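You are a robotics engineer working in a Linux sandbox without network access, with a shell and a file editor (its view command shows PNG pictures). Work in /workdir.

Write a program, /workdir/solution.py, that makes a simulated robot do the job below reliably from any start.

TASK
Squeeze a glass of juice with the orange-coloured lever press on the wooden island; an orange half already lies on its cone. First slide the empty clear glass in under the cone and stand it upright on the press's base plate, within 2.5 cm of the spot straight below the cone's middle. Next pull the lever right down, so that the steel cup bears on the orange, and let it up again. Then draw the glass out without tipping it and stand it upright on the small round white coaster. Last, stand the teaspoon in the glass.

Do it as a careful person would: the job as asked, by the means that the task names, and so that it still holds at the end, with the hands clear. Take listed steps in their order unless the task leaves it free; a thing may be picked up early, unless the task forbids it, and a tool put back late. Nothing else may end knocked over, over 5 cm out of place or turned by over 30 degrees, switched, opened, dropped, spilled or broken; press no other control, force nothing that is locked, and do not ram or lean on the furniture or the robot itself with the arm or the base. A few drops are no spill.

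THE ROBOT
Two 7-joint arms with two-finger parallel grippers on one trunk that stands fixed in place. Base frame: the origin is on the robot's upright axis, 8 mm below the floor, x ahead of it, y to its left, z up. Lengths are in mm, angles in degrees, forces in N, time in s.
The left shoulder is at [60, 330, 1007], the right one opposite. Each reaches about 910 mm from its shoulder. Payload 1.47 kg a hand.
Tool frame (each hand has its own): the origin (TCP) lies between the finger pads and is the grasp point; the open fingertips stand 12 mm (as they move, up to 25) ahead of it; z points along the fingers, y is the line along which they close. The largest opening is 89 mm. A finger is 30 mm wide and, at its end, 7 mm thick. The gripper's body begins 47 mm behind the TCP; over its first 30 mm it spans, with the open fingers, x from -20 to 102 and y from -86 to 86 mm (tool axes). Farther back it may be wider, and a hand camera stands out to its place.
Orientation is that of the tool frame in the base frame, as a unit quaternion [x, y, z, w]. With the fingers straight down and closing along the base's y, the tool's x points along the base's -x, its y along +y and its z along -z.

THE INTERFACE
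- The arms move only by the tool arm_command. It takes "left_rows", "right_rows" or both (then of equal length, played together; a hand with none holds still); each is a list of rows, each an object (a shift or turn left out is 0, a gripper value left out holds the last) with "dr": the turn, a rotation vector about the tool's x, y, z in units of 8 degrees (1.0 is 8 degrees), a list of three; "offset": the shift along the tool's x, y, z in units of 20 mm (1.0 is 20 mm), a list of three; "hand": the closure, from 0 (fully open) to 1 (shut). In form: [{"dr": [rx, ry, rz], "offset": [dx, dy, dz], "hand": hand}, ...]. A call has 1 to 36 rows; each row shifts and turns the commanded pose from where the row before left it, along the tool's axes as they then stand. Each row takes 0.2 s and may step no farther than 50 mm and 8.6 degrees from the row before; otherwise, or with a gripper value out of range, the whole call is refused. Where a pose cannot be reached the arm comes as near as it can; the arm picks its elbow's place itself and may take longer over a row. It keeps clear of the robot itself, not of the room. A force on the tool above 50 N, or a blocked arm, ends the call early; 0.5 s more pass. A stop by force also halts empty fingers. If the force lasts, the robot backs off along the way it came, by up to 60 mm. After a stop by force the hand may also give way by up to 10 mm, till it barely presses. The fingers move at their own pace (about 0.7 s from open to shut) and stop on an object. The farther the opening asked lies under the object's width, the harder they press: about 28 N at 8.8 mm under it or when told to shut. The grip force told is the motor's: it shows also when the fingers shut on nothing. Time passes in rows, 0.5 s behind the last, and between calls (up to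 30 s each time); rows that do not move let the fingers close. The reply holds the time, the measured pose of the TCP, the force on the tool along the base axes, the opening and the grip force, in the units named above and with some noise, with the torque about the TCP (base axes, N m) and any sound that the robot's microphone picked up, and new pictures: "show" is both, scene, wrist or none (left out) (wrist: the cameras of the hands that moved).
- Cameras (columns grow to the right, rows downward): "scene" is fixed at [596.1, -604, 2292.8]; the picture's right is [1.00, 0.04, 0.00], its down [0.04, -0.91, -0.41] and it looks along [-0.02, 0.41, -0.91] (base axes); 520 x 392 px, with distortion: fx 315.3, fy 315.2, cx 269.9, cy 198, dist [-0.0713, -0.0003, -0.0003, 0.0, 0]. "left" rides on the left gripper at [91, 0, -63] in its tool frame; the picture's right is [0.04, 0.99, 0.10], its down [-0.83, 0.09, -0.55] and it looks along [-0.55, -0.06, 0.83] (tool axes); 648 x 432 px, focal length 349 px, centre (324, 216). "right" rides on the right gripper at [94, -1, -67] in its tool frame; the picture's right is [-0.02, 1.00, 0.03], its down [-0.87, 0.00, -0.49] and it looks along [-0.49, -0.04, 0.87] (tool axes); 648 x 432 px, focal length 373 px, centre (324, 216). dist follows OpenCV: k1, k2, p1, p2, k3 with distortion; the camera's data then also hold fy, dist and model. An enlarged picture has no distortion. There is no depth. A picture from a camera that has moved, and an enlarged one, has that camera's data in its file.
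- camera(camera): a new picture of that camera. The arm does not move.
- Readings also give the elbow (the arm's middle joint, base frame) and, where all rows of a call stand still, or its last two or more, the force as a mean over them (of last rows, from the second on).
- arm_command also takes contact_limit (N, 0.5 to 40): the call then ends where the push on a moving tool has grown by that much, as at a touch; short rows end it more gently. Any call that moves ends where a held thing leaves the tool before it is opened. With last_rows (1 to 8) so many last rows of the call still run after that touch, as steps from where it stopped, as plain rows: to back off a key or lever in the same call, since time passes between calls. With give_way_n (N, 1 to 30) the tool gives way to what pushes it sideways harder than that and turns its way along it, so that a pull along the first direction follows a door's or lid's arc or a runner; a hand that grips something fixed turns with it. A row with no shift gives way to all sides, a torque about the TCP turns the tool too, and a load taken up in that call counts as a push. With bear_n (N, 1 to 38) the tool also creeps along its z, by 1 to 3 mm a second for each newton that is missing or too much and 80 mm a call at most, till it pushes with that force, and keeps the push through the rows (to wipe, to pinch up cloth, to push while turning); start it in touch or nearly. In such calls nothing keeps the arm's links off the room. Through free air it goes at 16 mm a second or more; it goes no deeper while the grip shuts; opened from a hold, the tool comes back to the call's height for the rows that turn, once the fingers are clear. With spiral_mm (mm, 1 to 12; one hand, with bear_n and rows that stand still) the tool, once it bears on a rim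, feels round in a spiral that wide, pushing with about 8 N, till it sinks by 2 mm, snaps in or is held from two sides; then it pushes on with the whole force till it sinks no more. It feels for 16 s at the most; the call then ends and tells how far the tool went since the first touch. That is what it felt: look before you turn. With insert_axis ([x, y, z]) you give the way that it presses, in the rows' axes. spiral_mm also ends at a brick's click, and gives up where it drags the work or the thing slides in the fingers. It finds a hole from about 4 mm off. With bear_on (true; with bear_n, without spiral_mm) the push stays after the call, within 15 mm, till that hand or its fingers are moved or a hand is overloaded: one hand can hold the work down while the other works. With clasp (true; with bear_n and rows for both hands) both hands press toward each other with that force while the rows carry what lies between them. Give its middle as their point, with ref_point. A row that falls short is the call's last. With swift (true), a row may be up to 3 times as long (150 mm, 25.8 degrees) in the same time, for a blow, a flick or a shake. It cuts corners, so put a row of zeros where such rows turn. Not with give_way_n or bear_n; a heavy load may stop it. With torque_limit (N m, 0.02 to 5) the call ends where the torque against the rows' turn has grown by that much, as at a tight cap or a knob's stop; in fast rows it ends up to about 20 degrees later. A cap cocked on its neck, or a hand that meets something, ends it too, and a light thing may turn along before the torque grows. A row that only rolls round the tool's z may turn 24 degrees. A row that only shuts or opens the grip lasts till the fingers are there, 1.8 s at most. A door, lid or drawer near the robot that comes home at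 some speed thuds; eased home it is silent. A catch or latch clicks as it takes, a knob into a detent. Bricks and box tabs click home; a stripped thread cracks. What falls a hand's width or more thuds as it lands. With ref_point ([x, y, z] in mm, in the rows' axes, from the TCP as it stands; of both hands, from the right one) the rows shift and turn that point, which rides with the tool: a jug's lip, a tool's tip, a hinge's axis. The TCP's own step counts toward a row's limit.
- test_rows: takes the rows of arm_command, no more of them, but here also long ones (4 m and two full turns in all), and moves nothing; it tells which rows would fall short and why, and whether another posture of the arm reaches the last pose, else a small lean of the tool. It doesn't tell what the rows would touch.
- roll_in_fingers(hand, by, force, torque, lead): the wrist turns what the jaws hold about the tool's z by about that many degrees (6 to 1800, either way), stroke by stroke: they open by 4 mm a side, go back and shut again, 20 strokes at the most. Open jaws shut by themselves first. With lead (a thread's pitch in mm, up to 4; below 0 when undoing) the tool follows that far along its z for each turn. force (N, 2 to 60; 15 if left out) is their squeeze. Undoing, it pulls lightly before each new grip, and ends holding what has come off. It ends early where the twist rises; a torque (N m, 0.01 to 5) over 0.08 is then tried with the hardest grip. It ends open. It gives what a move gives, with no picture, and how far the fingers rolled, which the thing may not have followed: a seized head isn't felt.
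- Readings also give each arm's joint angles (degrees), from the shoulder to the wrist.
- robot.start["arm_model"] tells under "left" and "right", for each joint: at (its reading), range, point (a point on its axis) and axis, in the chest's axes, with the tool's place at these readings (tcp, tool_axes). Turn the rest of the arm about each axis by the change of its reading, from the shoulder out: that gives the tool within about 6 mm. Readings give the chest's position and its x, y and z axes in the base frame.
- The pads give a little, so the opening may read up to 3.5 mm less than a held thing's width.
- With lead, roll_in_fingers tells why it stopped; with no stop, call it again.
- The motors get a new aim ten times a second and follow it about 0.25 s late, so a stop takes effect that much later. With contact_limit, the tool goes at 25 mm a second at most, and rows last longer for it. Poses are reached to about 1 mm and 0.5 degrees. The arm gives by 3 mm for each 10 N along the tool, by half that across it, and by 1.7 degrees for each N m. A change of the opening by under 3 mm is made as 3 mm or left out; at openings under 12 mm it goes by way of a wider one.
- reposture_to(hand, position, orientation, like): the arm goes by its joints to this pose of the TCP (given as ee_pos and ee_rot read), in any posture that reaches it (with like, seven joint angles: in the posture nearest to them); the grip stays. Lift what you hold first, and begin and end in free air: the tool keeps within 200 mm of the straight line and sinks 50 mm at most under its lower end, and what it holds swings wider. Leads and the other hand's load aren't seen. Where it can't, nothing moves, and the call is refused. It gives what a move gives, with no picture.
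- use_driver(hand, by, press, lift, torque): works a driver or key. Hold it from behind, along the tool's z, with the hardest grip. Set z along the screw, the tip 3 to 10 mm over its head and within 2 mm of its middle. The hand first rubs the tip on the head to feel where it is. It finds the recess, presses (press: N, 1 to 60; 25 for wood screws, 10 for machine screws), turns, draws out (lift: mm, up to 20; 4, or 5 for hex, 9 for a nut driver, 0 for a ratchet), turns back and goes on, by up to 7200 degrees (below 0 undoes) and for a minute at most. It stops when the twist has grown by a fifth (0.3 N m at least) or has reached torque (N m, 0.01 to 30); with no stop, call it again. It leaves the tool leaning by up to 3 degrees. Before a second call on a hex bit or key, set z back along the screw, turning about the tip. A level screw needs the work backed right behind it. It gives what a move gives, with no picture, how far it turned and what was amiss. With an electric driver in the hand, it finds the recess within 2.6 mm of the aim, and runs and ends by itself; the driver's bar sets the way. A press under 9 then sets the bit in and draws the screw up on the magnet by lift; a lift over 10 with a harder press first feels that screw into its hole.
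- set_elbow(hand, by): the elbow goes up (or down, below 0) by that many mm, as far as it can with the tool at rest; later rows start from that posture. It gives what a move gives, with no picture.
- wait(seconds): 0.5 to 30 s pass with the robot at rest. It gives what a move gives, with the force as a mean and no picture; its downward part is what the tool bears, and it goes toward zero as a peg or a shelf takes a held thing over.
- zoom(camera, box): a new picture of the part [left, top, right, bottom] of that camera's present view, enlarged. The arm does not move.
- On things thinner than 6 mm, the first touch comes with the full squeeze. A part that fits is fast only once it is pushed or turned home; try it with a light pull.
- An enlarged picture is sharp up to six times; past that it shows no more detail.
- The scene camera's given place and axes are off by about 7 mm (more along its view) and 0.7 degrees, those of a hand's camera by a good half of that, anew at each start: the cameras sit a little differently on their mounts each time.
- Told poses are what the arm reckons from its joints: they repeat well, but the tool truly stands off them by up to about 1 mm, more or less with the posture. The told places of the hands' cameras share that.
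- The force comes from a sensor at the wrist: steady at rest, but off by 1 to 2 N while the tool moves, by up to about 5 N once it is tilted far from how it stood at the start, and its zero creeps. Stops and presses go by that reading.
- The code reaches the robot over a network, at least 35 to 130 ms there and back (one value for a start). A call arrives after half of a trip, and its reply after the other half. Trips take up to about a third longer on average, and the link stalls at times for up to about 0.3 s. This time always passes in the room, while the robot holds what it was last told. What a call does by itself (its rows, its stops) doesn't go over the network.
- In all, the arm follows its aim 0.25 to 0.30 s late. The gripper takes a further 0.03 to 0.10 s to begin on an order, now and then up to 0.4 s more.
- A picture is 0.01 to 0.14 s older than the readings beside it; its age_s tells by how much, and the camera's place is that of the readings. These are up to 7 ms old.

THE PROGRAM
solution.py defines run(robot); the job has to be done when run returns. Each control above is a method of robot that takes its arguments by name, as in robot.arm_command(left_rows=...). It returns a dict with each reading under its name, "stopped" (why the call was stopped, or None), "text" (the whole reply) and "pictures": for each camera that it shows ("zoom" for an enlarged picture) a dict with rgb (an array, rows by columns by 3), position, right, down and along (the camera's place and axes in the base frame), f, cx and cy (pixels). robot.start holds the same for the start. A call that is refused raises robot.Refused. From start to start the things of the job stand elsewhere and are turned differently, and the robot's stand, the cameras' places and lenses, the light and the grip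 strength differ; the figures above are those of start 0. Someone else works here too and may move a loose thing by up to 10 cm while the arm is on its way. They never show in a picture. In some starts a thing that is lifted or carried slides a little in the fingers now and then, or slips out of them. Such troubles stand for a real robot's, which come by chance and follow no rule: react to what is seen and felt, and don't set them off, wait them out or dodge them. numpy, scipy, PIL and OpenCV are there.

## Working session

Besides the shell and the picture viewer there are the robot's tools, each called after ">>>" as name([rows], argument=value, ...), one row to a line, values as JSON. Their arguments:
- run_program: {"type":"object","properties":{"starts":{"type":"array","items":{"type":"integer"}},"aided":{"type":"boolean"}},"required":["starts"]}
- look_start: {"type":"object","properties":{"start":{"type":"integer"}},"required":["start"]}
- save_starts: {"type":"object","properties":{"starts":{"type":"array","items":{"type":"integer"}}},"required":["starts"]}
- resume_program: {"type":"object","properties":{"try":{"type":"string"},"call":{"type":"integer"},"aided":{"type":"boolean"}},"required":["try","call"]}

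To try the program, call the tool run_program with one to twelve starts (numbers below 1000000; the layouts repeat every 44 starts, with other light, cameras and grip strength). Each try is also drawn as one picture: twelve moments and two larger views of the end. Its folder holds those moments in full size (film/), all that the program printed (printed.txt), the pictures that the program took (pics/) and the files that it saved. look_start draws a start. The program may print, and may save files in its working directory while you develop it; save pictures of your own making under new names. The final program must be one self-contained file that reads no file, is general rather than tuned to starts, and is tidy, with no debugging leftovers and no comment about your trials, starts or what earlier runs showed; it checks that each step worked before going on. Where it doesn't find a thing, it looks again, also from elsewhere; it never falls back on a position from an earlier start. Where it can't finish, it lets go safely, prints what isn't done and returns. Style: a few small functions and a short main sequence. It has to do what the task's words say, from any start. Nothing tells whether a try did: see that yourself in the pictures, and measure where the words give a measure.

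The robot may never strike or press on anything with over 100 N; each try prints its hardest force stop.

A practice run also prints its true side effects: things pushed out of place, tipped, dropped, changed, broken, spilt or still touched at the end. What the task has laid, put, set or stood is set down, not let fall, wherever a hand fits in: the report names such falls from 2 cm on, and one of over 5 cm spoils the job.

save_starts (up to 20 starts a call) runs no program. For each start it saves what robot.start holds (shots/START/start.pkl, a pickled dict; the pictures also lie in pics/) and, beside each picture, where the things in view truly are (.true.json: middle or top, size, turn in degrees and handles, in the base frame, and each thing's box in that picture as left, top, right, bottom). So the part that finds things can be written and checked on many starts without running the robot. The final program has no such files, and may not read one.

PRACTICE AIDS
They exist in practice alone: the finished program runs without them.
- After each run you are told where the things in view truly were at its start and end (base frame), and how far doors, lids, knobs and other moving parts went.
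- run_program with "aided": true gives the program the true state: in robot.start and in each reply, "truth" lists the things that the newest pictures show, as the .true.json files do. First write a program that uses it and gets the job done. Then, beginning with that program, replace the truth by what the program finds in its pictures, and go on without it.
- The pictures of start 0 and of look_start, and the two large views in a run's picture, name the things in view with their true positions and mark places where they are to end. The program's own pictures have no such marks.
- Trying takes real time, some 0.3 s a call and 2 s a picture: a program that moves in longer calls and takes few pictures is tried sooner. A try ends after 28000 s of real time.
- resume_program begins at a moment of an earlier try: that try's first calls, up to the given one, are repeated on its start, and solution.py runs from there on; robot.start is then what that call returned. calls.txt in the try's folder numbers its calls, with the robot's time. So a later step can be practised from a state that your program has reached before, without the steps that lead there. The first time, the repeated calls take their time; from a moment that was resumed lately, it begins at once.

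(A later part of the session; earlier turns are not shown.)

```bash
cd /workdir && sed -n 1230,1624p solution.py
```

```text
    def park(self):
        """Take the arms to the robot's sides, out of the scene camera's way."""
        for arm in self.arms:
            arm.open_to(OPEN)
            if norm((arm.pose - arm.tool(arm.parked))[:3, 3]) < 20:
                continue
            cost, _, way = best_way(self, arm, park_motion, np.zeros((1, 8)), arm.parked[None], 300)
            move = None if np.isfinite(cost) else plan(self, park_motion, [arm])
            if np.isfinite(cost) or move:
                arm.move(*(move.way if move else way), step=48)
                arm.renew_aim()

    def judge(self, picture, on_wood):
        """A picture's verdict on each place; TAKEN means by a thing that has no part in the job."""
        view, depths = picture.from_above(self.table * UP, MAP_RADIUS, MAP_PITCH), self.depth(self.places)
        seen = ndimage.binary_erosion(np.isfinite(view.rgb[..., 0]), np.ones((13, 13)))
        verdict = np.select([bare_wood(view, on_wood) | (depths < 25), seen], [FREE, TAKEN], OUTSIDE)
        doubtful = (verdict == TAKEN) & (depths < 650)
        points = self.places[doubtful]
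        rays = (points - picture.eye) / norm(points - picture.eye)[:, None]
        hidden = sight_gap(self, points, picture.eye, ["clutter"]) < 25
        for arm in self.arms:
            centres, radii = arm.balls(arm.joints)
            for centre, radius in zip(centres - picture.eye, radii):
                hidden |= (rays @ centre > radius) & (norm(np.cross(rays, centre)) < radius + 0.04 * norm(centre))
        own = np.minimum(room_distance(self, points, ["clutter"]), self.to_spoon(points)) < 25
        verdict[doubtful] = np.select([own, hidden], [FREE, HIDDEN], TAKEN)
        return verdict

    def map_clutter(self):
        """Map what has no part in the job, and find the widest place within reach that no camera has seen.

        Once the arms have been hemmed in, small blots get a look from a hand too, and go if that shows bare wood.
        """
        first, places = self.judge(self.scene, before_press(self.press)), self.places
        second = np.max([np.full_like(first, OUTSIDE), *self.second_looks], axis=0)
        verdict = np.where(first > HIDDEN, first, np.maximum(first, second))
        taken = (verdict == TAKEN) | (first == OUTSIDE) & (verdict != FREE) & (self.depth(places) > 150)
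        blots, _ = ndimage.label(ndimage.binary_opening(ndimage.binary_closing(taken), iterations=2))
        size, bare = (np.bincount(blots.ravel(), part.ravel())[blots] for part in (blots > 0, second == FREE))
        doubted = self.hemmed_in & (size < 250)
        taken = (size > 60) & ~(doubted & (bare > 0.75 * size))
        self.clutter = MAP_PITCH * ndimage.distance_transform_edt(~taken)

        in_reach = np.any([apart(places, arm.shoulder) < 900 for arm in self.arms], axis=0)
        blind = MAP_PITCH * ndimage.distance_transform_edt((verdict == HIDDEN) & in_reach & (self.clutter > 30))
        widest = places.reshape(-1, 3)[np.argmax(blind)] if blind.max() > 22 else None
        unchecked = places[taken & doubted & in_reach & (second <= HIDDEN)]
        self.blind_spot = min(unchecked, key=lambda place: apart(place, self.glass), default=widest)

    def survey(self):
        """With the arms out of the way, see where everything is."""
        if self.press is None:
            self.find_press()
        self.renew_scene()
        self.watch_press()
        view = self.scene.from_above(self.table * UP, MAP_RADIUS, MAP_PITCH)
        self.edge = table_edge(view, self.places, self.press)
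        self.find_glass()
        self.find_coaster()
        self.find_spoon()
        self.map_clutter()

    def place_spoon(self, sighting):
        self.spoon, self.spoon_length = sighting.pose, sighting.size * np.ptp(SPOON.outline[:, 0])


# ---------------------------------------------------------------- the job

def calibrate_hand_cameras(cell):
    for arm in cell.arms:
        first, picture = Picture.of(cell.robot.start["pictures"][arm.name]), cell.hand_picture(arm)
        error, contrast = camera_error(replace(picture, rgb=np.maximum(first.rgb, picture.rgb)), arm.pose)
        if contrast > 0.15:
            arm.camera_error += error


def look_at_blind_spot(cell):
    """See with a hand's camera what stands where the scene camera can't tell."""
    picture, on_wood = cell.go_and_look(cell.blind_spot, 430.0), cell.open_table(cell.blind_spot, 450, 20.0, 15)
    cell.second_looks.append(cell.judge(picture, on_wood) if picture else np.full(cell.clutter.shape, OUTSIDE))


def touch_table(cell):
    """Find the table's height with the fingertips."""
    calibrate_hand_cameras(cell)
    shoulder = cell.shoulder_near(cell.coaster)
    wish = shoulder + max(400, 80 - cell.depth(shoulder)) * cell.edge[:3, 0]
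    move = begin(cell, map(touch_motion, cell.free_spots(wish, 110, 3) + cell.free_spots(wish, 60)), "touch the table")
    arm = move.arm
    arm.open_to(PINCH_OPENING)
    touched = arm.move(move.pose("near"), step=5, contact_limit=4) or arm.lower(60)
    height = arm.pose[2, 3] - FINGER_TIP
    move.go("above")
    if not touched or abs(height - USUAL_TABLE_HEIGHT) > 20:
        cell.not_table.append(arm.pose[:3, 3])
        raise Trouble("the fingers don't find the table")
    cell.press[2, 3] = cell.glass[2] = cell.table = height
    cell.measured.add("table")


def measure(cell, kind, near, heading=None):
    """Measure a thing's place with a hand's camera, and correct the scene camera round there by it."""
    afar = cell.from_scene(kind, near)
    close = cell.from_hand(kind, near, heading=heading)
    if not close:
        raise Trouble(f"the hand's camera doesn't see the {kind.name}")
    again = afar and cell.from_scene(kind, afar.place, heading=heading_of(afar.pose[:3, 0]), trust=1.5)
    if again and apart(again.place, afar.place) > 5:
        raise Trouble(f"the {kind.name} has been moved")
    if again and kind.shift(again.pose, close.pose) > 90:
        raise Trouble(f"the cameras disagree about the {kind.name}")
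    if again:
        cell.scene_errors[kind.name] = close.place, cell.scene_error(near) + close.place - afar.place
    cell.measured.add(kind.name)
    return close


def measure_press(cell):
    cell.place_press(measure(cell, PRESS, cell.press[:3, 3], heading_of(cell.press[:3, 1])))


def measure_coaster(cell):
    cell.coaster = measure(cell, COASTER, at_height(cell.coaster, cell.table)).place + COASTER.top


def see_glass(cell, arm):
    """Find the glass anew with a hand's camera or from the scene; returns how far off it was."""
    picture, before = cell.hand_picture(arm), cell.glass
    found = best_sighting(picture, GLASS, before, MOVED, trust=2.0)
    if found and cell.ground(found.place)[2] != before[2]:
        found = best_sighting(picture, GLASS, cell.ground(found.place), 60.0)
    found = found or cell.from_scene(GLASS, before)
    cell.glass = cell.ground(found.place) if found else None
    if not found:
        raise Trouble("the glass is not where it was")
    return apart(cell.glass, before)


def see_spoon(cell, arm):
    """Find the spoon anew with a hand's camera or from the scene; returns how far off it was."""
    picture, before = cell.hand_picture(arm), cell.spoon
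    in_view = max(picture.shows(placed(before, SPOON.outline)).mean(), 0.4)
    found = (best_sighting(picture, SPOON, before[:3, 3], MOVED, heading_of(before[:3, 0]), trust=2.5 / in_view)
             or cell.from_scene(SPOON, before[:3, 3]))
    if not found:
        raise Trouble("the spoon is not where it was")
    cell.place_spoon(found)
    return SPOON.shift(before, cell.spoon)


def close_in(move, see, *legs):
    """Go up to a thing by these legs, looking after each, until it is just where the hand expects it."""
    def stays(leg):
        move.adjust(leg)
        move.arm.open_to(move.legs[leg][1].get("opening", OPEN))
        move.go(leg, step=20)
        return see(move.cell, move.arm) < 6

    see(move.cell, move.arm)
    if not any(all(map(stays, legs)) for _ in range(4)):
        raise Trouble("the thing to take doesn't stay in its place")


def carrying_way(move, watch_goal):
    """The poses, a few centimetres apart, that take the lifted glass to its goal, which is watched on the way."""
    for leg in ("out", "via", "entry", "entry", "over"):
        if leg == "entry":
            watch_goal()
            move.adjust(leg, settled=1)
        yield from between(move.arm.aim, move.pose(leg), 30.0, 12.0)


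def reach_level_ground(move):
    """Take the held glass to the nearest place on its way where it can stand squarely."""
    arm, legs = move.arm, [move.pose(leg) for leg in ("lifted", "out", "via", "entry", "over")]
    way = [arm.aim] + [pose for a, b in zip(legs, legs[1:]) for pose in between(a, b, 5.0, 2.0)]
    level = [pose for pose in way if move.cell.is_level(shifted(pose, GRIP_AHEAD)[:3, 3])]
    nearest = min(level + [legs[0], legs[-1]], key=lambda pose: apart(pose[:3, 3], arm.aim[:3, 3]))
    if nearest is not arm.aim:
        arm.move(shifted(arm.aim, up=6), shifted(nearest, up=6), step=5, swing=2, contact_limit=8)


def carry_glass(cell, goal, watch_goal):
    """Carry the glass to goal(); where no arm reaches both places, put it down between the arms.

    A glass that slides in the fingers or meets something is stood down on the way, to be taken anew.
    """
    def looks_low():
        return hangs_low(cell.hand_picture(arm), arm.pose, arm.opening)

    between_arms = [lambda spot=spot: spot for spot in cell.free_spots(cell.edge[:3, 3] + 130 * cell.edge[:3, 0], 60)]
    move = begin(cell, [glass_motion(cell, place) for place in [goal] + between_arms], "carry the glass")
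    arm = move.arm
    close_in(move, see_glass, "near", "close")
    move.go("take", step=12)
    try:
        arm.grip(*GLASS_WIDTHS)
        looked_right = not looks_low()
        move.go("lifted", step=8)
        for pose in carrying_way(move, watch_goal):
            arm.go(pose, step=5, swing=2, contact_limit=4)
            if not arm.holds(*GLASS_WIDTHS) or looked_right and looks_low():
                raise Trouble("the glass has slid in the fingers")
    except Trouble:
        if arm.holds(*GLASS_WIDTHS):
            reach_level_ground(move)
        raise
    finally:
        set_glass_down(cell, arm)


def set_glass_down(cell, arm):
    """Lower the glass until it stands, let go, draw back and see where it is."""
    cell.glass = cell.ground(shifted(arm.pose, GRIP_AHEAD)[:3, 3])
    if arm.holds(*GLASS_WIDTHS):
        arm.lower(arm.pose[2, 3] - cell.glass[2] - GRIP_HEIGHT + 15)
    arm.open_to(OPEN)
    arm.move(shifted(arm.aim, -75, 3), shifted(arm.aim, -130, 60), step=20)
    see_glass(cell, arm)


def put_glass_under_cone(cell):
    carry_glass(cell, lambda: cell.spot, cell.watch_press)


def put_glass_on_coaster(cell):
    carry_glass(cell, lambda: cell.coaster, cell.watch_coaster)


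def lever_arc(move, *angles):
    """The hand's poses on the lever when that is pulled by these angles."""
    return [move.cell.press @ lever_frame(angle) @ lever_hold(move.choice, angle)[0] for angle in angles]


def pulled(move):
    """The angle by which the hand has pulled the lever."""
    _, y, z = placed(np.linalg.inv(move.cell.press @ lever_frame(0)), [move.arm.pose[:3, 3]])[0]
    return np.degrees(np.arctan2(-y, z))


def bear_down(move):
    """Push the lever on in small steps until it resists hard; returns whether it got right down under load."""
    arm, push, down = move.arm, 0.0, False
    arm.rest()
    idle, angle = arm.force, LEVER_FREE + 2
    while push < LEVER_PUSH and angle < LEVER_TRAVEL + 16:
        angle += 1.5 if push < 22 else 0.6
        stop = arm.move(*lever_arc(move, angle), step=3)
        arm.rest()
        push = (arm.force - idle) @ (move.cell.press @ lever_frame(angle))[:3, 1]
        down |= pulled(move) > LEVER_TRAVEL - 4 and push > 10
        if stop or norm(arm.force) > LEVER_PUSH + 5 or pulled(move) > LEVER_TRAVEL + 1:
            break
    arm.rest(1.5)
    return down


def squeeze(cell):
    """Pull the lever right down on the orange and lead it up again; if that fails, the press is measured anew."""
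    cell.measured.discard("press")
    move = begin(cell, [lever_motion(cell)], "work the lever")
    arm = move.arm
    cell.watch_press()
    move.adjust("standoff")
    move.go("standoff", "take", step=15)
    try:
        arm.grip(*LEVER_WIDTHS)
        arm.go(*lever_arc(move, *np.linspace(0, LEVER_FREE, 18)), step=15, swing=5)
        cell.squeezed = bear_down(move)
    finally:
        arm.move(*lever_arc(move, *np.linspace(max(pulled(move), 0), 0, 22)), step=15, swing=5)
        arm.open_to(OPEN)
        move.go("clear", step=20)
    if not cell.squeezed:
        raise Trouble("the lever didn't go right down")


def pinch_spoon(move):
    """Feel the table on both sides of the spoon's handle and pinch the handle just above it."""
    arm, opening = move.arm, move.legs["take"][1]["opening"]
    close_in(move, see_spoon, "near")
    low = shifted(move.pose("take"), shortfall(opening))
    if not arm.move(shifted(low, up=9), step=5, contact_limit=3):
        arm.lower(17)
    if arm.pose[2, 3] > low[2, 3] + 4:
        move.cell.not_table.append(shifted(arm.pose, HAND_BODY)[:3, 3])
    arm.go(shifted(arm.aim, -shortfall(opening), 0.8))
    arm.grip(*SPOON_WIDTHS)
    move.trail.clear()


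def lay_spoon_down(move, leg):
    """Lay the spoon, if it is still held, where this leg has it, and lift the hand off the table."""
    arm = move.arm
    if arm.holds(*SPOON_WIDTHS):
        arm.move(*move.trail[:0:-1], shifted(move.pose(leg), up=12), step=15, swing=5)
        arm.lower(15)
    arm.open_to(PINCH_OPENING)
    if arm.pose[2, 3] < move.cell.table + 90:
        arm.move(shifted(arm.aim, up=20), shifted(arm.aim, -40, 50), step=20)


def fetch_spoon(cell):
    """Lay the spoon in the open, well within reach of the arm nearer to the glass, or else of the one nearer to it."""
    middle = cell.spoon[:3, 3]
    wishes = [s + (middle - s) * 480 / apart(middle, s) for s in map(cell.shoulder_near, (cell.glass, middle))]
    spots = [spot for wish in wishes for room in (105, 55) for spot in cell.free_spots(wish, room, 3)]
    motions = [fetch_motion(cell, spot, opening) for spot in spots for opening in (60.0, PINCH_OPENING)]
    move = begin(cell, motions, "reach the spoon")
    try:
        pinch_spoon(move)
        move.go("raised", "via", "over", step=12)
    except Trouble:
        lay_spoon_down(move, "take")
        raise
    move.trail.clear()
    lay_spoon_down(move, "leave")
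    cell.spoon = move.pose("leave") @ np.linalg.inv(move.pose("take")) @ cell.spoon


def bring_spoon(cell, move):
    """Bring the held spoon over the glass and lower it until it stands on the glass's floor."""
    arm = move.arm
    move.go("raised", step=15, swing=5)
    for leg in ("via", "over"):
        move.go(leg, step=15, swing=5)
        found = cell.from_scene(GLASS, cell.glass)
        if found and apart(found.place, cell.glass) > 12:
            raise Trouble("the glass has been moved")
    move.trail.append(arm.aim)
    stands = arm.lower(117) and arm.pose[2, 3] < move.pose("leave")[2, 3] + 40
    if not stands or not arm.holds(*SPOON_WIDTHS):
        raise Trouble("the spoon didn't reach the glass's floor")


def put_spoon_in_glass(cell):
    move = plan(cell, spoon_motion(cell))
    if not move:
        return fetch_spoon(cell)
    move.arm.go(*move.way, step=48)
    try:
        pinch_spoon(move)
        cell.spoon_taken = True
        bring_spoon(cell, move)
    except Trouble:
        lay_spoon_down(move, "take")
        raise
    move.arm.open_to(30)
    cell.spoon_in_glass = True
    move.go("back", "clear", step=15)


def remaining(cell):
    """The steps that are still to do, each with the words for it."""
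    def glass_at(place):
        return cell.glass is not None and apart(cell.glass, place) < 17

    looks = 3 * ("table" not in cell.measured) + 6 * cell.hemmed_in
    if cell.blind_spot is not None and len(cell.second_looks) < looks and not cell.spoon_in_glass:
        yield look_at_blind_spot, "looking round the table"
    if "table" not in cell.measured:
        yield touch_table, "feeling the table's height"
    if not cell.squeezed:
        if "press" not in cell.measured:
            yield measure_press, "measuring the press's place"
        if cell.press is None or not glass_at(cell.spot):
            yield put_glass_under_cone, "standing the glass under the cone"
        yield squeeze, "squeezing the orange"
    if "coaster" not in cell.measured:
        yield measure_coaster, "measuring the coaster's place"
    if not cell.squeezed or not glass_at(cell.coaster):
        yield put_glass_on_coaster, "standing the glass on the coaster"
    if not cell.spoon_in_glass:
        yield put_spoon_in_glass, "standing the spoon in the glass"


def run(robot):
    cell, troubles = Cell(robot), []
    for _ in range(ATTEMPTS):
        try:
            cell.survey()
            step, _ = next(remaining(cell), (None, None))
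            if step is None:
                print("The job is done.")
                return
            step(cell)
            troubles.clear()
        except (Trouble, robot.Refused) as trouble:
            print("Trouble:", trouble)
            troubles.append(str(trouble))
            if troubles.count(troubles[-1]) > RETRIES:
                break
    cell.park()
    print("Not done:", ", ".join(words for _, words in remaining(cell)))
```

>>> run_program(starts=[176,177,178,179,180,181,182,183,184,185,186,187])

```text
start 176: the program ran to its end; ended at 403 s after 309 calls; force stops 0; side effects: none; picture: runs/047_start176/film.png
truly, at the start (base frame, mm): juice glass middle [665.0, -199.0, 950.0], turned 23.0 degrees; citrus press cup stand top [618.0, 92.0, 926.0], turned 143.0 degrees; citrus press lever middle [696.0, 143.0, 1421.0], turned to -0.0 degrees (shut 0.0, open 85.0); coaster middle [728.0, -521.0, 910.0], turned -15.0 degrees; teaspoon middle [597.0, -607.0, 911.0], turned -90.0 degrees; juice glass top [665.0, -199.0, 916.0], turned 23.0 degrees; citrus press cup middle [622.0, 97.0, 1200.0], slid to 0.0 (shut 0.0, open 78.0); orange half middle [618.0, 92.0, 1098.0], turned 73.0 degrees; citrus press middle [630.0, 109.0, 1095.0], turned -37.0 degrees
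truly, at the end (base frame, mm): juice glass middle [733.0, -520.0, 956.0], turned 1.0 degrees; citrus press cup stand top [618.0, 92.0, 926.0], turned 143.0 degrees; citrus press lever middle [696.0, 143.0, 1421.0], turned to -0.0 degrees (shut 0.0, open 85.0); coaster middle [728.0, -521.0, 910.0], turned -15.0 degrees; teaspoon middle [741.0, -513.0, 974.0], turned -141.0 degrees; juice glass top [733.0, -520.0, 922.0], turned 1.0 degrees
truly, parts that move: citrus press lever turns from 0 (shut) to 85 (open) degrees: -0 at the start, -0 to 85 on the way, -0 at the end; citrus press cup slides from 0 (shut) to 78 (open) mm: 0 at the start, 0 to 77 on the way, 0 at the end; cutlery drawer slides from 0 (shut) to 360 (open) mm: 0 at the start, 0 to 0 on the way, 0 at the end; spice drawer slides from 0 (shut) to 360 (open) mm: 26.7 at the start, 26.7 to 26.7 on the way, 26.7 at the end; kitchen scale tare button slides from 0 (shut) to 2 (open) mm: -0 at the start, -0 to -0 on the way, -0 at the end; utensil drawer slides from 0 (shut) to 360 (open) mm: 64.9 at the start, 64.9 to 64.9 on the way, 64.9 at the end
Trouble: the right arm stopped: stopped in row 5 (right hand): the held thing left the tool; the commanded pose is now the measured one
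The job is done.

start 177: the program ran to its end; ended at 378 s after 293 calls; force stops 0; side effects: none; picture: runs/047_start177/film.png
truly, at the start (base frame, mm): juice glass middle [532.0, 142.0, 953.0], turned -122.0 degrees; citrus press cup stand top [587.0, 404.0, 928.0], turned 155.0 degrees; citrus press lever middle [653.0, 470.0, 1423.0], turned to -0.0 degrees (shut 0.0, open 85.0); coaster middle [622.0, -105.0, 913.0], turned -95.0 degrees; teaspoon middle [466.0, -200.0, 913.0], turned -87.0 degrees; juice glass top [532.0, 142.0, 918.0], turned -122.0 degrees; citrus press cup middle [590.0, 410.0, 1203.0], slid to 0.0 (shut 0.0, open 78.0); orange half middle [587.0, 404.0, 1100.0], turned 85.0 degrees; citrus press middle [595.0, 422.0, 1097.0], turned -25.0 degrees
truly, at the end (base frame, mm): juice glass middle [622.0, -107.0, 959.0], turned -148.0 degrees; citrus press cup stand top [588.0, 404.0, 928.0], turned 156.0 degrees; citrus press lever middle [653.0, 469.0, 1423.0], turned to -0.0 degrees (shut 0.0, open 85.0); coaster middle [622.0, -105.0, 913.0], turned -95.0 degrees; teaspoon middle [621.0, -106.0, 984.0], turned -146.0 degrees; juice glass top [622.0, -107.0, 924.0], turned -148.0 degrees
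truly, parts that move: citrus press lever turns from 0 (shut) to 85 (open) degrees: -0 at the start, -0 to 85 on the way, -0 at the end; citrus press cup slides from 0 (shut) to 78 (open) mm: 0 at the start, 0 to 77 on the way, 0 at the end; cutlery drawer slides from 0 (shut) to 360 (open) mm: 0 at the start, 0 to 0 on the way, 0 at the end; utensil drawer slides from 0 (shut) to 360 (open) mm: 55.4 at the start, 55.4 to 55.4 on the way, 55.4 at the end; wrap drawer slides from 0 (shut) to 360 (open) mm: 48 at the start, 48 to 48 on the way, 48 at the end; spice drawer slides from 0 (shut) to 360 (open) mm: 38.7 at the start, 38.7 to 38.7 on the way, 38.7 at the end; kitchen scale tare button slides from 0 (shut) to 2 (open) mm: -0 at the start, -0 to -0 on the way, -0 at the end
The job is done.

start 178: the program ran to its end; ended at 377 s after 283 calls; force stops 0; side effects: none; picture: runs/047_start178/film.png
truly, at the start (base frame, mm): juice glass middle [468.0, 127.0, 938.0], turned 125.0 degrees; citrus press cup stand top [675.0, 293.0, 912.0], turned 151.0 degrees; citrus press lever middle [745.0, 354.0, 1407.0], turned to -0.0 degrees (shut 0.0, open 85.0); coaster middle [778.0, -167.0, 896.0], turned 84.0 degrees; teaspoon middle [670.0, -58.0, 897.0], turned -61.0 degrees; juice glass top [468.0, 127.0, 903.0], turned 125.0 degrees; citrus press cup middle [678.0, 299.0, 1186.0], slid to 0.0 (shut 0.0, open 78.0); orange half middle [675.0, 293.0, 1084.0], turned 81.0 degrees; citrus press middle [685.0, 311.0, 1081.0], turned -29.0 degrees
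truly, at the end (base frame, mm): juice glass middle [779.0, -165.0, 944.0], turned 162.0 degrees; citrus press lever middle [745.0, 354.0, 1407.0], turned to -0.0 degrees (shut 0.0, open 85.0); coaster middle [778.0, -167.0, 896.0], turned 84.0 degrees; teaspoon middle [787.0, -155.0, 963.0], turned -127.0 degrees; juice glass top [779.0, -165.0, 908.0], turned 162.0 degrees
truly, parts that move: citrus press lever turns from 0 (shut) to 85 (open) degrees: -0 at the start, -0 to 85 on the way, -0 at the end; citrus press cup slides from 0 (shut) to 78 (open) mm: 0 at the start, 0 to 77 on the way, 0 at the end; cutlery drawer slides from 0 (shut) to 360 (open) mm: 64.6 at the start, 64.6 to 64.6 on the way, 64.6 at the end; utensil drawer slides from 0 (shut) to 360 (open) mm: 0 at the start, 0 to 0 on the way, 0 at the end; spice drawer slides from 0 (shut) to 360 (open) mm: 0 at the start, 0 to 0 on the way, 0 at the end; kitchen scale tare button slides from 0 (shut) to 2 (open) mm: -0 at the start, -0 to -0 on the way, -0 at the end; baking drawer slides from 0 (shut) to 360 (open) mm: 57.9 at the start, 57.9 to 57.9 on the way, 57.9 at the end
The job is done.

start 179: the program ran to its end; ended at 348 s after 271 calls; force stops 0; side effects: none; picture: runs/047_start179/film.png
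truly, at the start (base frame, mm): juice glass middle [572.0, -77.0, 944.0], turned 67.0 degrees; citrus press cup stand top [608.0, 94.0, 917.0], turned 146.0 degrees; citrus press lever middle [683.0, 148.0, 1413.0], turned to -0.0 degrees (shut 0.0, open 85.0); coaster middle [506.0, -314.0, 902.0], turned -109.0 degrees; teaspoon middle [716.0, -413.0, 902.0], turned -160.0 degrees; juice glass top [572.0, -77.0, 908.0], turned 67.0 degrees; citrus press cup middle [612.0, 99.0, 1192.0], slid to 0.0 (shut 0.0, open 78.0); orange half middle [608.0, 94.0, 1089.0], turned 76.0 degrees; citrus press middle [619.0, 110.0, 1087.0], turned -34.0 degrees
truly, at the end (base frame, mm): juice glass middle [507.0, -311.0, 950.0], turned 44.0 degrees; citrus press lever middle [683.0, 148.0, 1413.0], turned to -0.0 degrees (shut 0.0, open 85.0); coaster middle [506.0, -314.0, 902.0], turned -109.0 degrees; teaspoon middle [509.0, -298.0, 969.0], turned -98.0 degrees; juice glass top [507.0, -311.0, 914.0], turned 44.0 degrees
truly, parts that move: citrus press lever turns from 0 (shut) to 85 (open) degrees: -0 at the start, -0 to 85 on the way, -0 at the end; citrus press cup slides from 0 (shut) to 78 (open) mm: 0 at the start, 0 to 77 on the way, 0 at the end; cutlery drawer slides from 0 (shut) to 360 (open) mm: 0 at the start, 0 to 0 on the way, 0 at the end; kitchen scale tare button slides from 0 (shut) to 2 (open) mm: -0 at the start, -0 to -0 on the way, -0 at the end; utensil drawer slides from 0 (shut) to 360 (open) mm: 0 at the start, 0 to 0 on the way, 0 at the end; spice drawer slides from 0 (shut) to 360 (open) mm: 0 at the start, 0 to 0 on the way, 0 at the end
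The job is done.

start 180: the program ran to its end; ended at 377 s after 282 calls; force stops 0; side effects: none; picture: runs/047_start180/film.png
truly, at the start (base frame, mm): juice glass middle [351.0, 118.0, 932.0], turned 92.0 degrees; citrus press cup stand top [488.0, 343.0, 908.0], turned 156.0 degrees; citrus press lever middle [552.0, 409.0, 1404.0], turned to -0.0 degrees (shut 0.0, open 85.0); coaster middle [544.0, -225.0, 893.0], turned 30.0 degrees; teaspoon middle [540.0, 2.0, 893.0], turned 159.0 degrees; juice glass top [351.0, 118.0, 899.0], turned 92.0 degrees; citrus press cup middle [490.0, 349.0, 1183.0], slid to 0.0 (shut 0.0, open 78.0); orange half middle [488.0, 343.0, 1080.0], turned 86.0 degrees; citrus press middle [496.0, 361.0, 1078.0], turned -24.0 degrees
truly, at the end (base frame, mm): juice glass middle [546.0, -221.0, 938.0], turned 16.0 degrees; citrus press cup stand top [488.0, 343.0, 908.0], turned 156.0 degrees; citrus press lever middle [552.0, 409.0, 1404.0], turned to -0.0 degrees (shut 0.0, open 85.0); coaster middle [544.0, -225.0, 893.0], turned 30.0 degrees; teaspoon middle [545.0, -233.0, 957.0], turned 91.0 degrees; juice glass top [546.0, -221.0, 905.0], turned 16.0 degrees
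truly, parts that move: citrus press lever turns from 0 (shut) to 85 (open) degrees: -0 at the start, -0 to 85 on the way, -0 at the end; citrus press cup slides from 0 (shut) to 78 (open) mm: 0 at the start, 0 to 77 on the way, 0 at the end; cutlery drawer slides from 0 (shut) to 360 (open) mm: 0 at the start, 0 to 0 on the way, 0 at the end; utensil drawer slides from 0 (shut) to 360 (open) mm: 52.2 at the start, 52.2 to 52.2 on the way, 52.2 at the end; wrap drawer slides from 0 (shut) to 360 (open) mm: 0 at the start, 0 to 0 on the way, 0 at the end; spice drawer slides from 0 (shut) to 360 (open) mm: 0 at the start, 0 to 0 on the way, 0 at the end; kitchen scale tare button slides from 0 (shut) to 2 (open) mm: -0 at the start, -0 to -0 on the way, -0 at the end
The job is done.

start 181: the program ran to its end; ended at 373 s after 279 calls; force stops 0; side effects: none; picture: runs/047_start181/film.png
truly, at the start (base frame, mm): juice glass middle [373.0, -460.0, 942.0], turned -131.0 degrees; citrus press cup stand top [650.0, -248.0, 918.0], turned 108.0 degrees; citrus press lever middle [743.0, -252.0, 1414.0], turned to -0.0 degrees (shut 0.0, open 85.0); coaster middle [306.0, -579.0, 903.0], turned -129.0 degrees; teaspoon middle [383.0, -719.0, 903.0], turned -4.0 degrees; citrus press cup middle [656.0, -246.0, 1193.0], slid to 0.0 (shut 0.0, open 78.0); orange half middle [650.0, -248.0, 1090.0], turned 38.0 degrees; rice beaker middle [544.0, -559.0, 951.0], turned 67.0 degrees; citrus press middle [669.0, -242.0, 1088.0], turned -72.0 degrees
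truly, at the end (base frame, mm): juice glass middle [302.0, -582.0, 948.0], turned -175.0 degrees; citrus press cup stand top [651.0, -248.0, 918.0], turned 108.0 degrees; citrus press lever middle [743.0, -252.0, 1414.0], turned to -0.0 degrees (shut 0.0, open 85.0); coaster middle [306.0, -579.0, 903.0], turned -129.0 degrees; teaspoon middle [296.0, -599.0, 969.0], turned 69.0 degrees; juice glass top [302.0, -582.0, 915.0], turned -175.0 degrees
truly, parts that move: citrus press lever turns from 0 (shut) to 85 (open) degrees: -0 at the start, -0 to 79.7 on the way, -0 at the end; citrus press cup slides from 0 (shut) to 78 (open) mm: 0 at the start, 0 to 72.2 on the way, 0 at the end; utensil drawer slides from 0 (shut) to 360 (open) mm: 66.3 at the start, 66.3 to 66.3 on the way, 66.3 at the end; kitchen scale tare button slides from 0 (shut) to 2 (open) mm: -0 at the start, -0 to -0 on the way, -0 at the end; spice drawer slides from 0 (shut) to 360 (open) mm: 0 at the start, 0 to 0 on the way, 0 at the end
Trouble: the glass has slid in the fingers
The job is done.

start 182: the program ran to its end; ended at 398 s after 284 calls; force stops 0; side effects: none; picture: runs/047_start182/film.png
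truly, at the start (base frame, mm): juice glass middle [557.0, 100.0, 950.0], turned -40.0 degrees; citrus press cup stand top [741.0, 335.0, 925.0], turned 172.0 degrees; citrus press lever middle [784.0, 417.0, 1421.0], turned to -0.0 degrees (shut 0.0, open 85.0); coaster middle [673.0, -245.0, 910.0], turned 77.0 degrees; teaspoon middle [677.0, -32.0, 910.0], turned 7.0 degrees; juice glass top [557.0, 100.0, 916.0], turned -40.0 degrees; citrus press cup middle [741.0, 341.0, 1200.0], slid to 0.0 (shut 0.0, open 78.0); orange half middle [741.0, 335.0, 1097.0], turned 102.0 degrees
truly, at the end (base frame, mm): juice glass middle [675.0, -248.0, 956.0], turned -101.0 degrees; citrus press cup stand top [740.0, 335.0, 925.0], turned 172.0 degrees; citrus press lever middle [784.0, 417.0, 1421.0], turned to -0.0 degrees (shut 0.0, open 85.0); coaster middle [673.0, -245.0, 910.0], turned 77.0 degrees; teaspoon middle [680.0, -237.0, 974.0], turned -114.0 degrees; juice glass top [675.0, -248.0, 922.0], turned -101.0 degrees
truly, parts that move: citrus press lever turns from 0 (shut) to 85 (open) degrees: -0 at the start, -0 to 85 on the way, -0 at the end; citrus press cup slides from 0 (shut) to 78 (open) mm: 0 at the start, 0 to 77 on the way, 0 at the end; cutlery drawer slides from 0 (shut) to 360 (open) mm: 0 at the start, 0 to 0 on the way, 0 at the end; utensil drawer slides from 0 (shut) to 360 (open) mm: 0 at the start, 0 to 0 on the way, 0 at the end; spice drawer slides from 0 (shut) to 360 (open) mm: 0 at the start, 0 to 0 on the way, 0 at the end; kitchen scale tare button slides from 0 (shut) to 2 (open) mm: -0 at the start, -0 to -0 on the way, -0 at the end; baking drawer slides from 0 (shut) to 360 (open) mm: 52 at the start, 52 to 52 on the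 way, 52 at the end
The job is done.

start 183: the program ran to its end; ended at 381 s after 279 calls; force stops 0; side effects: none; picture: runs/047_start183/film.png
truly, at the start (base frame, mm): juice glass middle [686.0, 49.0, 947.0], turned 36.0 degrees; citrus press cup stand top [712.0, 246.0, 919.0], turned 150.0 degrees; citrus press lever middle [783.0, 305.0, 1415.0], turned to -0.0 degrees (shut 0.0, open 85.0); coaster middle [808.0, -280.0, 904.0], turned -156.0 degrees; teaspoon middle [612.0, -195.0, 905.0], turned 178.0 degrees; juice glass top [686.0, 49.0, 910.0], turned 36.0 degrees; citrus press cup middle [715.0, 252.0, 1194.0], slid to 0.0 (shut 0.0, open 78.0); orange half middle [712.0, 246.0, 1091.0], turned 80.0 degrees
truly, at the end (base frame, mm): juice glass middle [811.0, -280.0, 952.0], turned 1.0 degrees; citrus press lever middle [783.0, 305.0, 1415.0], turned to -0.0 degrees (shut 0.0, open 85.0); coaster middle [808.0, -280.0, 904.0], turned -156.0 degrees; teaspoon middle [817.0, -291.0, 972.0], turned 122.0 degrees
truly, parts that move: citrus press lever turns from 0 (shut) to 85 (open) degrees: -0 at the start, -0 to 85 on the way, -0 at the end; citrus press cup slides from 0 (shut) to 78 (open) mm: 0 at the start, 0 to 77 on the way, 0 at the end; cutlery drawer slides from 0 (shut) to 360 (open) mm: 0 at the start, 0 to 0 on the way, 0 at the end; kitchen scale tare button slides from 0 (shut) to 2 (open) mm: -0 at the start, -0 to -0 on the way, -0 at the end; utensil drawer slides from 0 (shut) to 360 (open) mm: 0 at the start, 0 to 0 on the way, 0 at the end; spice drawer slides from 0 (shut) to 360 (open) mm: 0 at the start, 0 to 0 on the way, 0 at the end; baking drawer slides from 0 (shut) to 360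 (open) mm: 62.2 at the start, 62.2 to 62.2 on the way, 62.2 at the end
The job is done.

start 184: the program ran to its end; ended at 2207 s after 1040 calls; force stops 0; side effects: none; picture: runs/047_start184/film.png
truly, at the start (base frame, mm): juice glass middle [502.0, -46.0, 937.0], turned -67.0 degrees; citrus press cup stand top [501.0, 214.0, 912.0], turned 143.0 degrees; citrus press lever middle [579.0, 264.0, 1408.0], turned to -0.0 degrees (shut 0.0, open 85.0); coaster middle [358.0, -113.0, 897.0], turned 60.0 degrees; teaspoon middle [409.0, -425.0, 897.0], turned -75.0 degrees; juice glass top [502.0, -46.0, 903.0], turned -67.0 degrees; citrus press cup middle [505.0, 218.0, 1187.0], slid to 0.0 (shut 0.0, open 78.0); orange half middle [501.0, 214.0, 1084.0], turned 73.0 degrees; citrus press middle [513.0, 230.0, 1082.0], turned -37.0 degrees
truly, at the end (base frame, mm): juice glass middle [360.0, -113.0, 943.0], turned -30.0 degrees; citrus press cup stand top [501.0, 214.0, 912.0], turned 143.0 degrees; citrus press lever middle [579.0, 264.0, 1408.0], turned to -0.0 degrees (shut 0.0, open 85.0); coaster middle [358.0, -113.0, 897.0], turned 60.0 degrees; teaspoon middle [403.0, -405.0, 904.0], turned -91.0 degrees; juice glass top [360.0, -113.0, 909.0], turned -30.0 degrees
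truly, parts that move: citrus press lever turns from 0 (shut) to 85 (open) degrees: -0 at the start, -0 to 85 on the way, -0 at the end; citrus press cup slides from 0 (shut) to 78 (open) mm: 0 at the start, 0 to 77 on the way, 0 at the end; cutlery drawer slides from 0 (shut) to 360 (open) mm: 36.7 at the start, 36.7 to 36.7 on the way, 36.7 at the end; kitchen scale tare button slides from 0 (shut) to 2 (open) mm: -0 at the start, -0 to -0 on the way, -0 at the end; utensil drawer slides from 0 (shut) to 360 (open) mm: 0 at the start, 0 to 0 on the way, 0 at the end; spice drawer slides from 0 (shut) to 360 (open) mm: 0 at the start, 0 to 0 on the way, 0 at the end
Trouble: the right arm stopped: stopped in row 8 (right hand): the held thing left the tool; the commanded pose is now the measured one
Trouble: the spoon is nowhere to be seen
Trouble: the spoon is not where it was
Trouble: the spoon is nowhere to be seen
Trouble: the spoon is not where it was
Trouble: the spoon is nowhere to be seen
Trouble: the spoon is not where it was
Trouble: the spoon is nowhere to be seen
Trouble: the spoon is nowhere to be seen
Trouble: the spoon is nowhere to be seen
Not done: standing the spoon in the glass

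start 185: the program ran to its end; ended at 406 s after 297 calls; force stops 0; side effects: none; picture: runs/047_start185/film.png
truly, at the start (base frame, mm): juice glass middle [671.0, -138.0, 947.0], turned -137.0 degrees; citrus press cup stand top [519.0, 103.0, 920.0], turned 169.0 degrees; citrus press lever middle [567.0, 182.0, 1416.0], turned to -0.0 degrees (shut 0.0, open 85.0); coaster middle [577.0, -473.0, 905.0], turned 119.0 degrees; teaspoon middle [349.0, -521.0, 905.0], turned -47.0 degrees; juice glass top [671.0, -138.0, 911.0], turned -137.0 degrees; citrus press cup middle [520.0, 109.0, 1195.0], slid to 0.0 (shut 0.0, open 78.0); orange half middle [519.0, 103.0, 1092.0], turned 99.0 degrees; citrus press middle [523.0, 123.0, 1089.0], turned -11.0 degrees
truly, at the end (base frame, mm): juice glass middle [582.0, -472.0, 953.0], turned -168.0 degrees; citrus press cup stand top [519.0, 103.0, 920.0], turned 169.0 degrees; citrus press lever middle [567.0, 182.0, 1416.0], turned to -0.0 degrees (shut 0.0, open 85.0); coaster middle [577.0, -473.0, 905.0], turned 119.0 degrees; teaspoon middle [595.0, -459.0, 975.0], turned -138.0 degrees; juice glass top [582.0, -472.0, 917.0], turned -168.0 degrees
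truly, parts that move: citrus press lever turns from 0 (shut) to 85 (open) degrees: -0 at the start, -0 to 85 on the way, -0 at the end; citrus press cup slides from 0 (shut) to 78 (open) mm: 0 at the start, 0 to 77 on the way, 0 at the end; spice drawer slides from 0 (shut) to 360 (open) mm: 0 at the start, 0 to 0 on the way, 0 at the end; kitchen scale tare button slides from 0 (shut) to 2 (open) mm: -0 at the start, -0 to -0 on the way, -0 at the end; baking drawer slides from 0 (shut) to 360 (open) mm: 0 at the start, 0 to 0 on the way, 0 at the end; cutlery drawer slides from 0 (shut) to 360 (open) mm: 0 at the start, 0 to 0 on the way, 0 at the end; utensil drawer slides from 0 (shut) to 360 (open) mm: 0 at the start, 0 to 0 on the way, 0 at the end
The job is done.

start 186: the program ran to its end; ended at 365 s after 286 calls; force stops 0; side effects: none; picture: runs/047_start186/film.png
truly, at the start (base frame, mm): juice glass middle [395.0, -53.0, 953.0], turned -81.0 degrees; citrus press cup stand top [619.0, 286.0, 927.0], turned 140.0 degrees; citrus press lever middle [699.0, 331.0, 1423.0], turned to -0.0 degrees (shut 0.0, open 85.0); coaster middle [505.0, -196.0, 912.0], turned -3.0 degrees; teaspoon middle [534.0, -313.0, 912.0], turned 151.0 degrees; juice glass top [395.0, -53.0, 918.0], turned -81.0 degrees; citrus press cup middle [623.0, 291.0, 1202.0], slid to 0.0 (shut 0.0, open 78.0); orange half middle [619.0, 286.0, 1099.0], turned 70.0 degrees; citrus press middle [632.0, 301.0, 1097.0], turned -40.0 degrees
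truly, at the end (base frame, mm): juice glass middle [506.0, -193.0, 959.0], turned -123.0 degrees; citrus press cup stand top [619.0, 286.0, 927.0], turned 140.0 degrees; citrus press lever middle [699.0, 331.0, 1423.0], turned to -0.0 degrees (shut 0.0, open 85.0); coaster middle [505.0, -196.0, 912.0], turned -3.0 degrees; teaspoon middle [516.0, -200.0, 977.0], turned 147.0 degrees; juice glass top [506.0, -193.0, 924.0], turned -123.0 degrees
truly, parts that move: citrus press lever turns from 0 (shut) to 85 (open) degrees: -0 at the start, -0 to 85 on the way, -0 at the end; citrus press cup slides from 0 (shut) to 78 (open) mm: 0 at the start, 0 to 77 on the way, 0 at the end; cutlery drawer slides from 0 (shut) to 360 (open) mm: 0 at the start, 0 to 0 on the way, 0 at the end; utensil drawer slides from 0 (shut) to 360 (open) mm: 0 at the start, 0 to 0 on the way, 0 at the end; kitchen scale tare button slides from 0 (shut) to 2 (open) mm: -0 at the start, -0 to -0 on the way, -0 at the end; wrap drawer slides from 0 (shut) to 360 (open) mm: 0 at the start, 0 to 0 on the way, 0 at the end; spice drawer slides from 0 (shut) to 360 (open) mm: 0 at the start, 0 to 0 on the way, 0 at the end; mixer whisk turns from 0 (shut) to 180 (open) degrees: -0 at the start, -0 to -0 on the way, -0 at the end
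The job is done.

start 187: the program ran to its end; ended at 453 s after 350 calls; force stops 0; side effects: none; picture: runs/047_start187/film.png
truly, at the start (base frame, mm): juice glass middle [618.0, -117.0, 942.0], turned -93.0 degrees; citrus press cup stand top [715.0, 293.0, 917.0], turned 143.0 degrees; citrus press lever middle [793.0, 343.0, 1413.0], turned to -0.0 degrees (shut 0.0, open 85.0); coaster middle [835.0, -227.0, 902.0], turned 42.0 degrees; teaspoon middle [633.0, -255.0, 902.0], turned -115.0 degrees; juice glass top [618.0, -117.0, 908.0], turned -93.0 degrees; citrus press cup middle [719.0, 298.0, 1192.0], slid to 0.0 (shut 0.0, open 78.0); orange half middle [715.0, 293.0, 1089.0], turned 73.0 degrees
truly, at the end (base frame, mm): juice glass middle [837.0, -227.0, 948.0], turned -108.0 degrees; citrus press cup stand top [715.0, 293.0, 917.0], turned 143.0 degrees; citrus press lever middle [793.0, 343.0, 1413.0], turned to -0.0 degrees (shut 0.0, open 85.0); coaster middle [835.0, -227.0, 902.0], turned 42.0 degrees; teaspoon middle [844.0, -217.0, 966.0], turned -126.0 degrees; juice glass top [837.0, -227.0, 914.0], turned -108.0 degrees
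truly, parts that move: citrus press lever turns from 0 (shut) to 85 (open) degrees: -0 at the start, -0 to 85 on the way, -0 at the end; citrus press cup slides from 0 (shut) to 78 (open) mm: 0 at the start, 0 to 77 on the way, 0 at the end; cutlery drawer slides from 0 (shut) to 360 (open) mm: 0 at the start, 0 to 0 on the way, 0 at the end; utensil drawer slides from 0 (shut) to 360 (open) mm: 0 at the start, 0 to 0 on the way, 0 at the end; spice drawer slides from 0 (shut) to 360 (open) mm: 0 at the start, 0 to 0 on the way, 0 at the end; kitchen scale tare button slides from 0 (shut) to 2 (open) mm: -0 at the start, -0 to -0 on the way, -0 at the end
The job is done.
```

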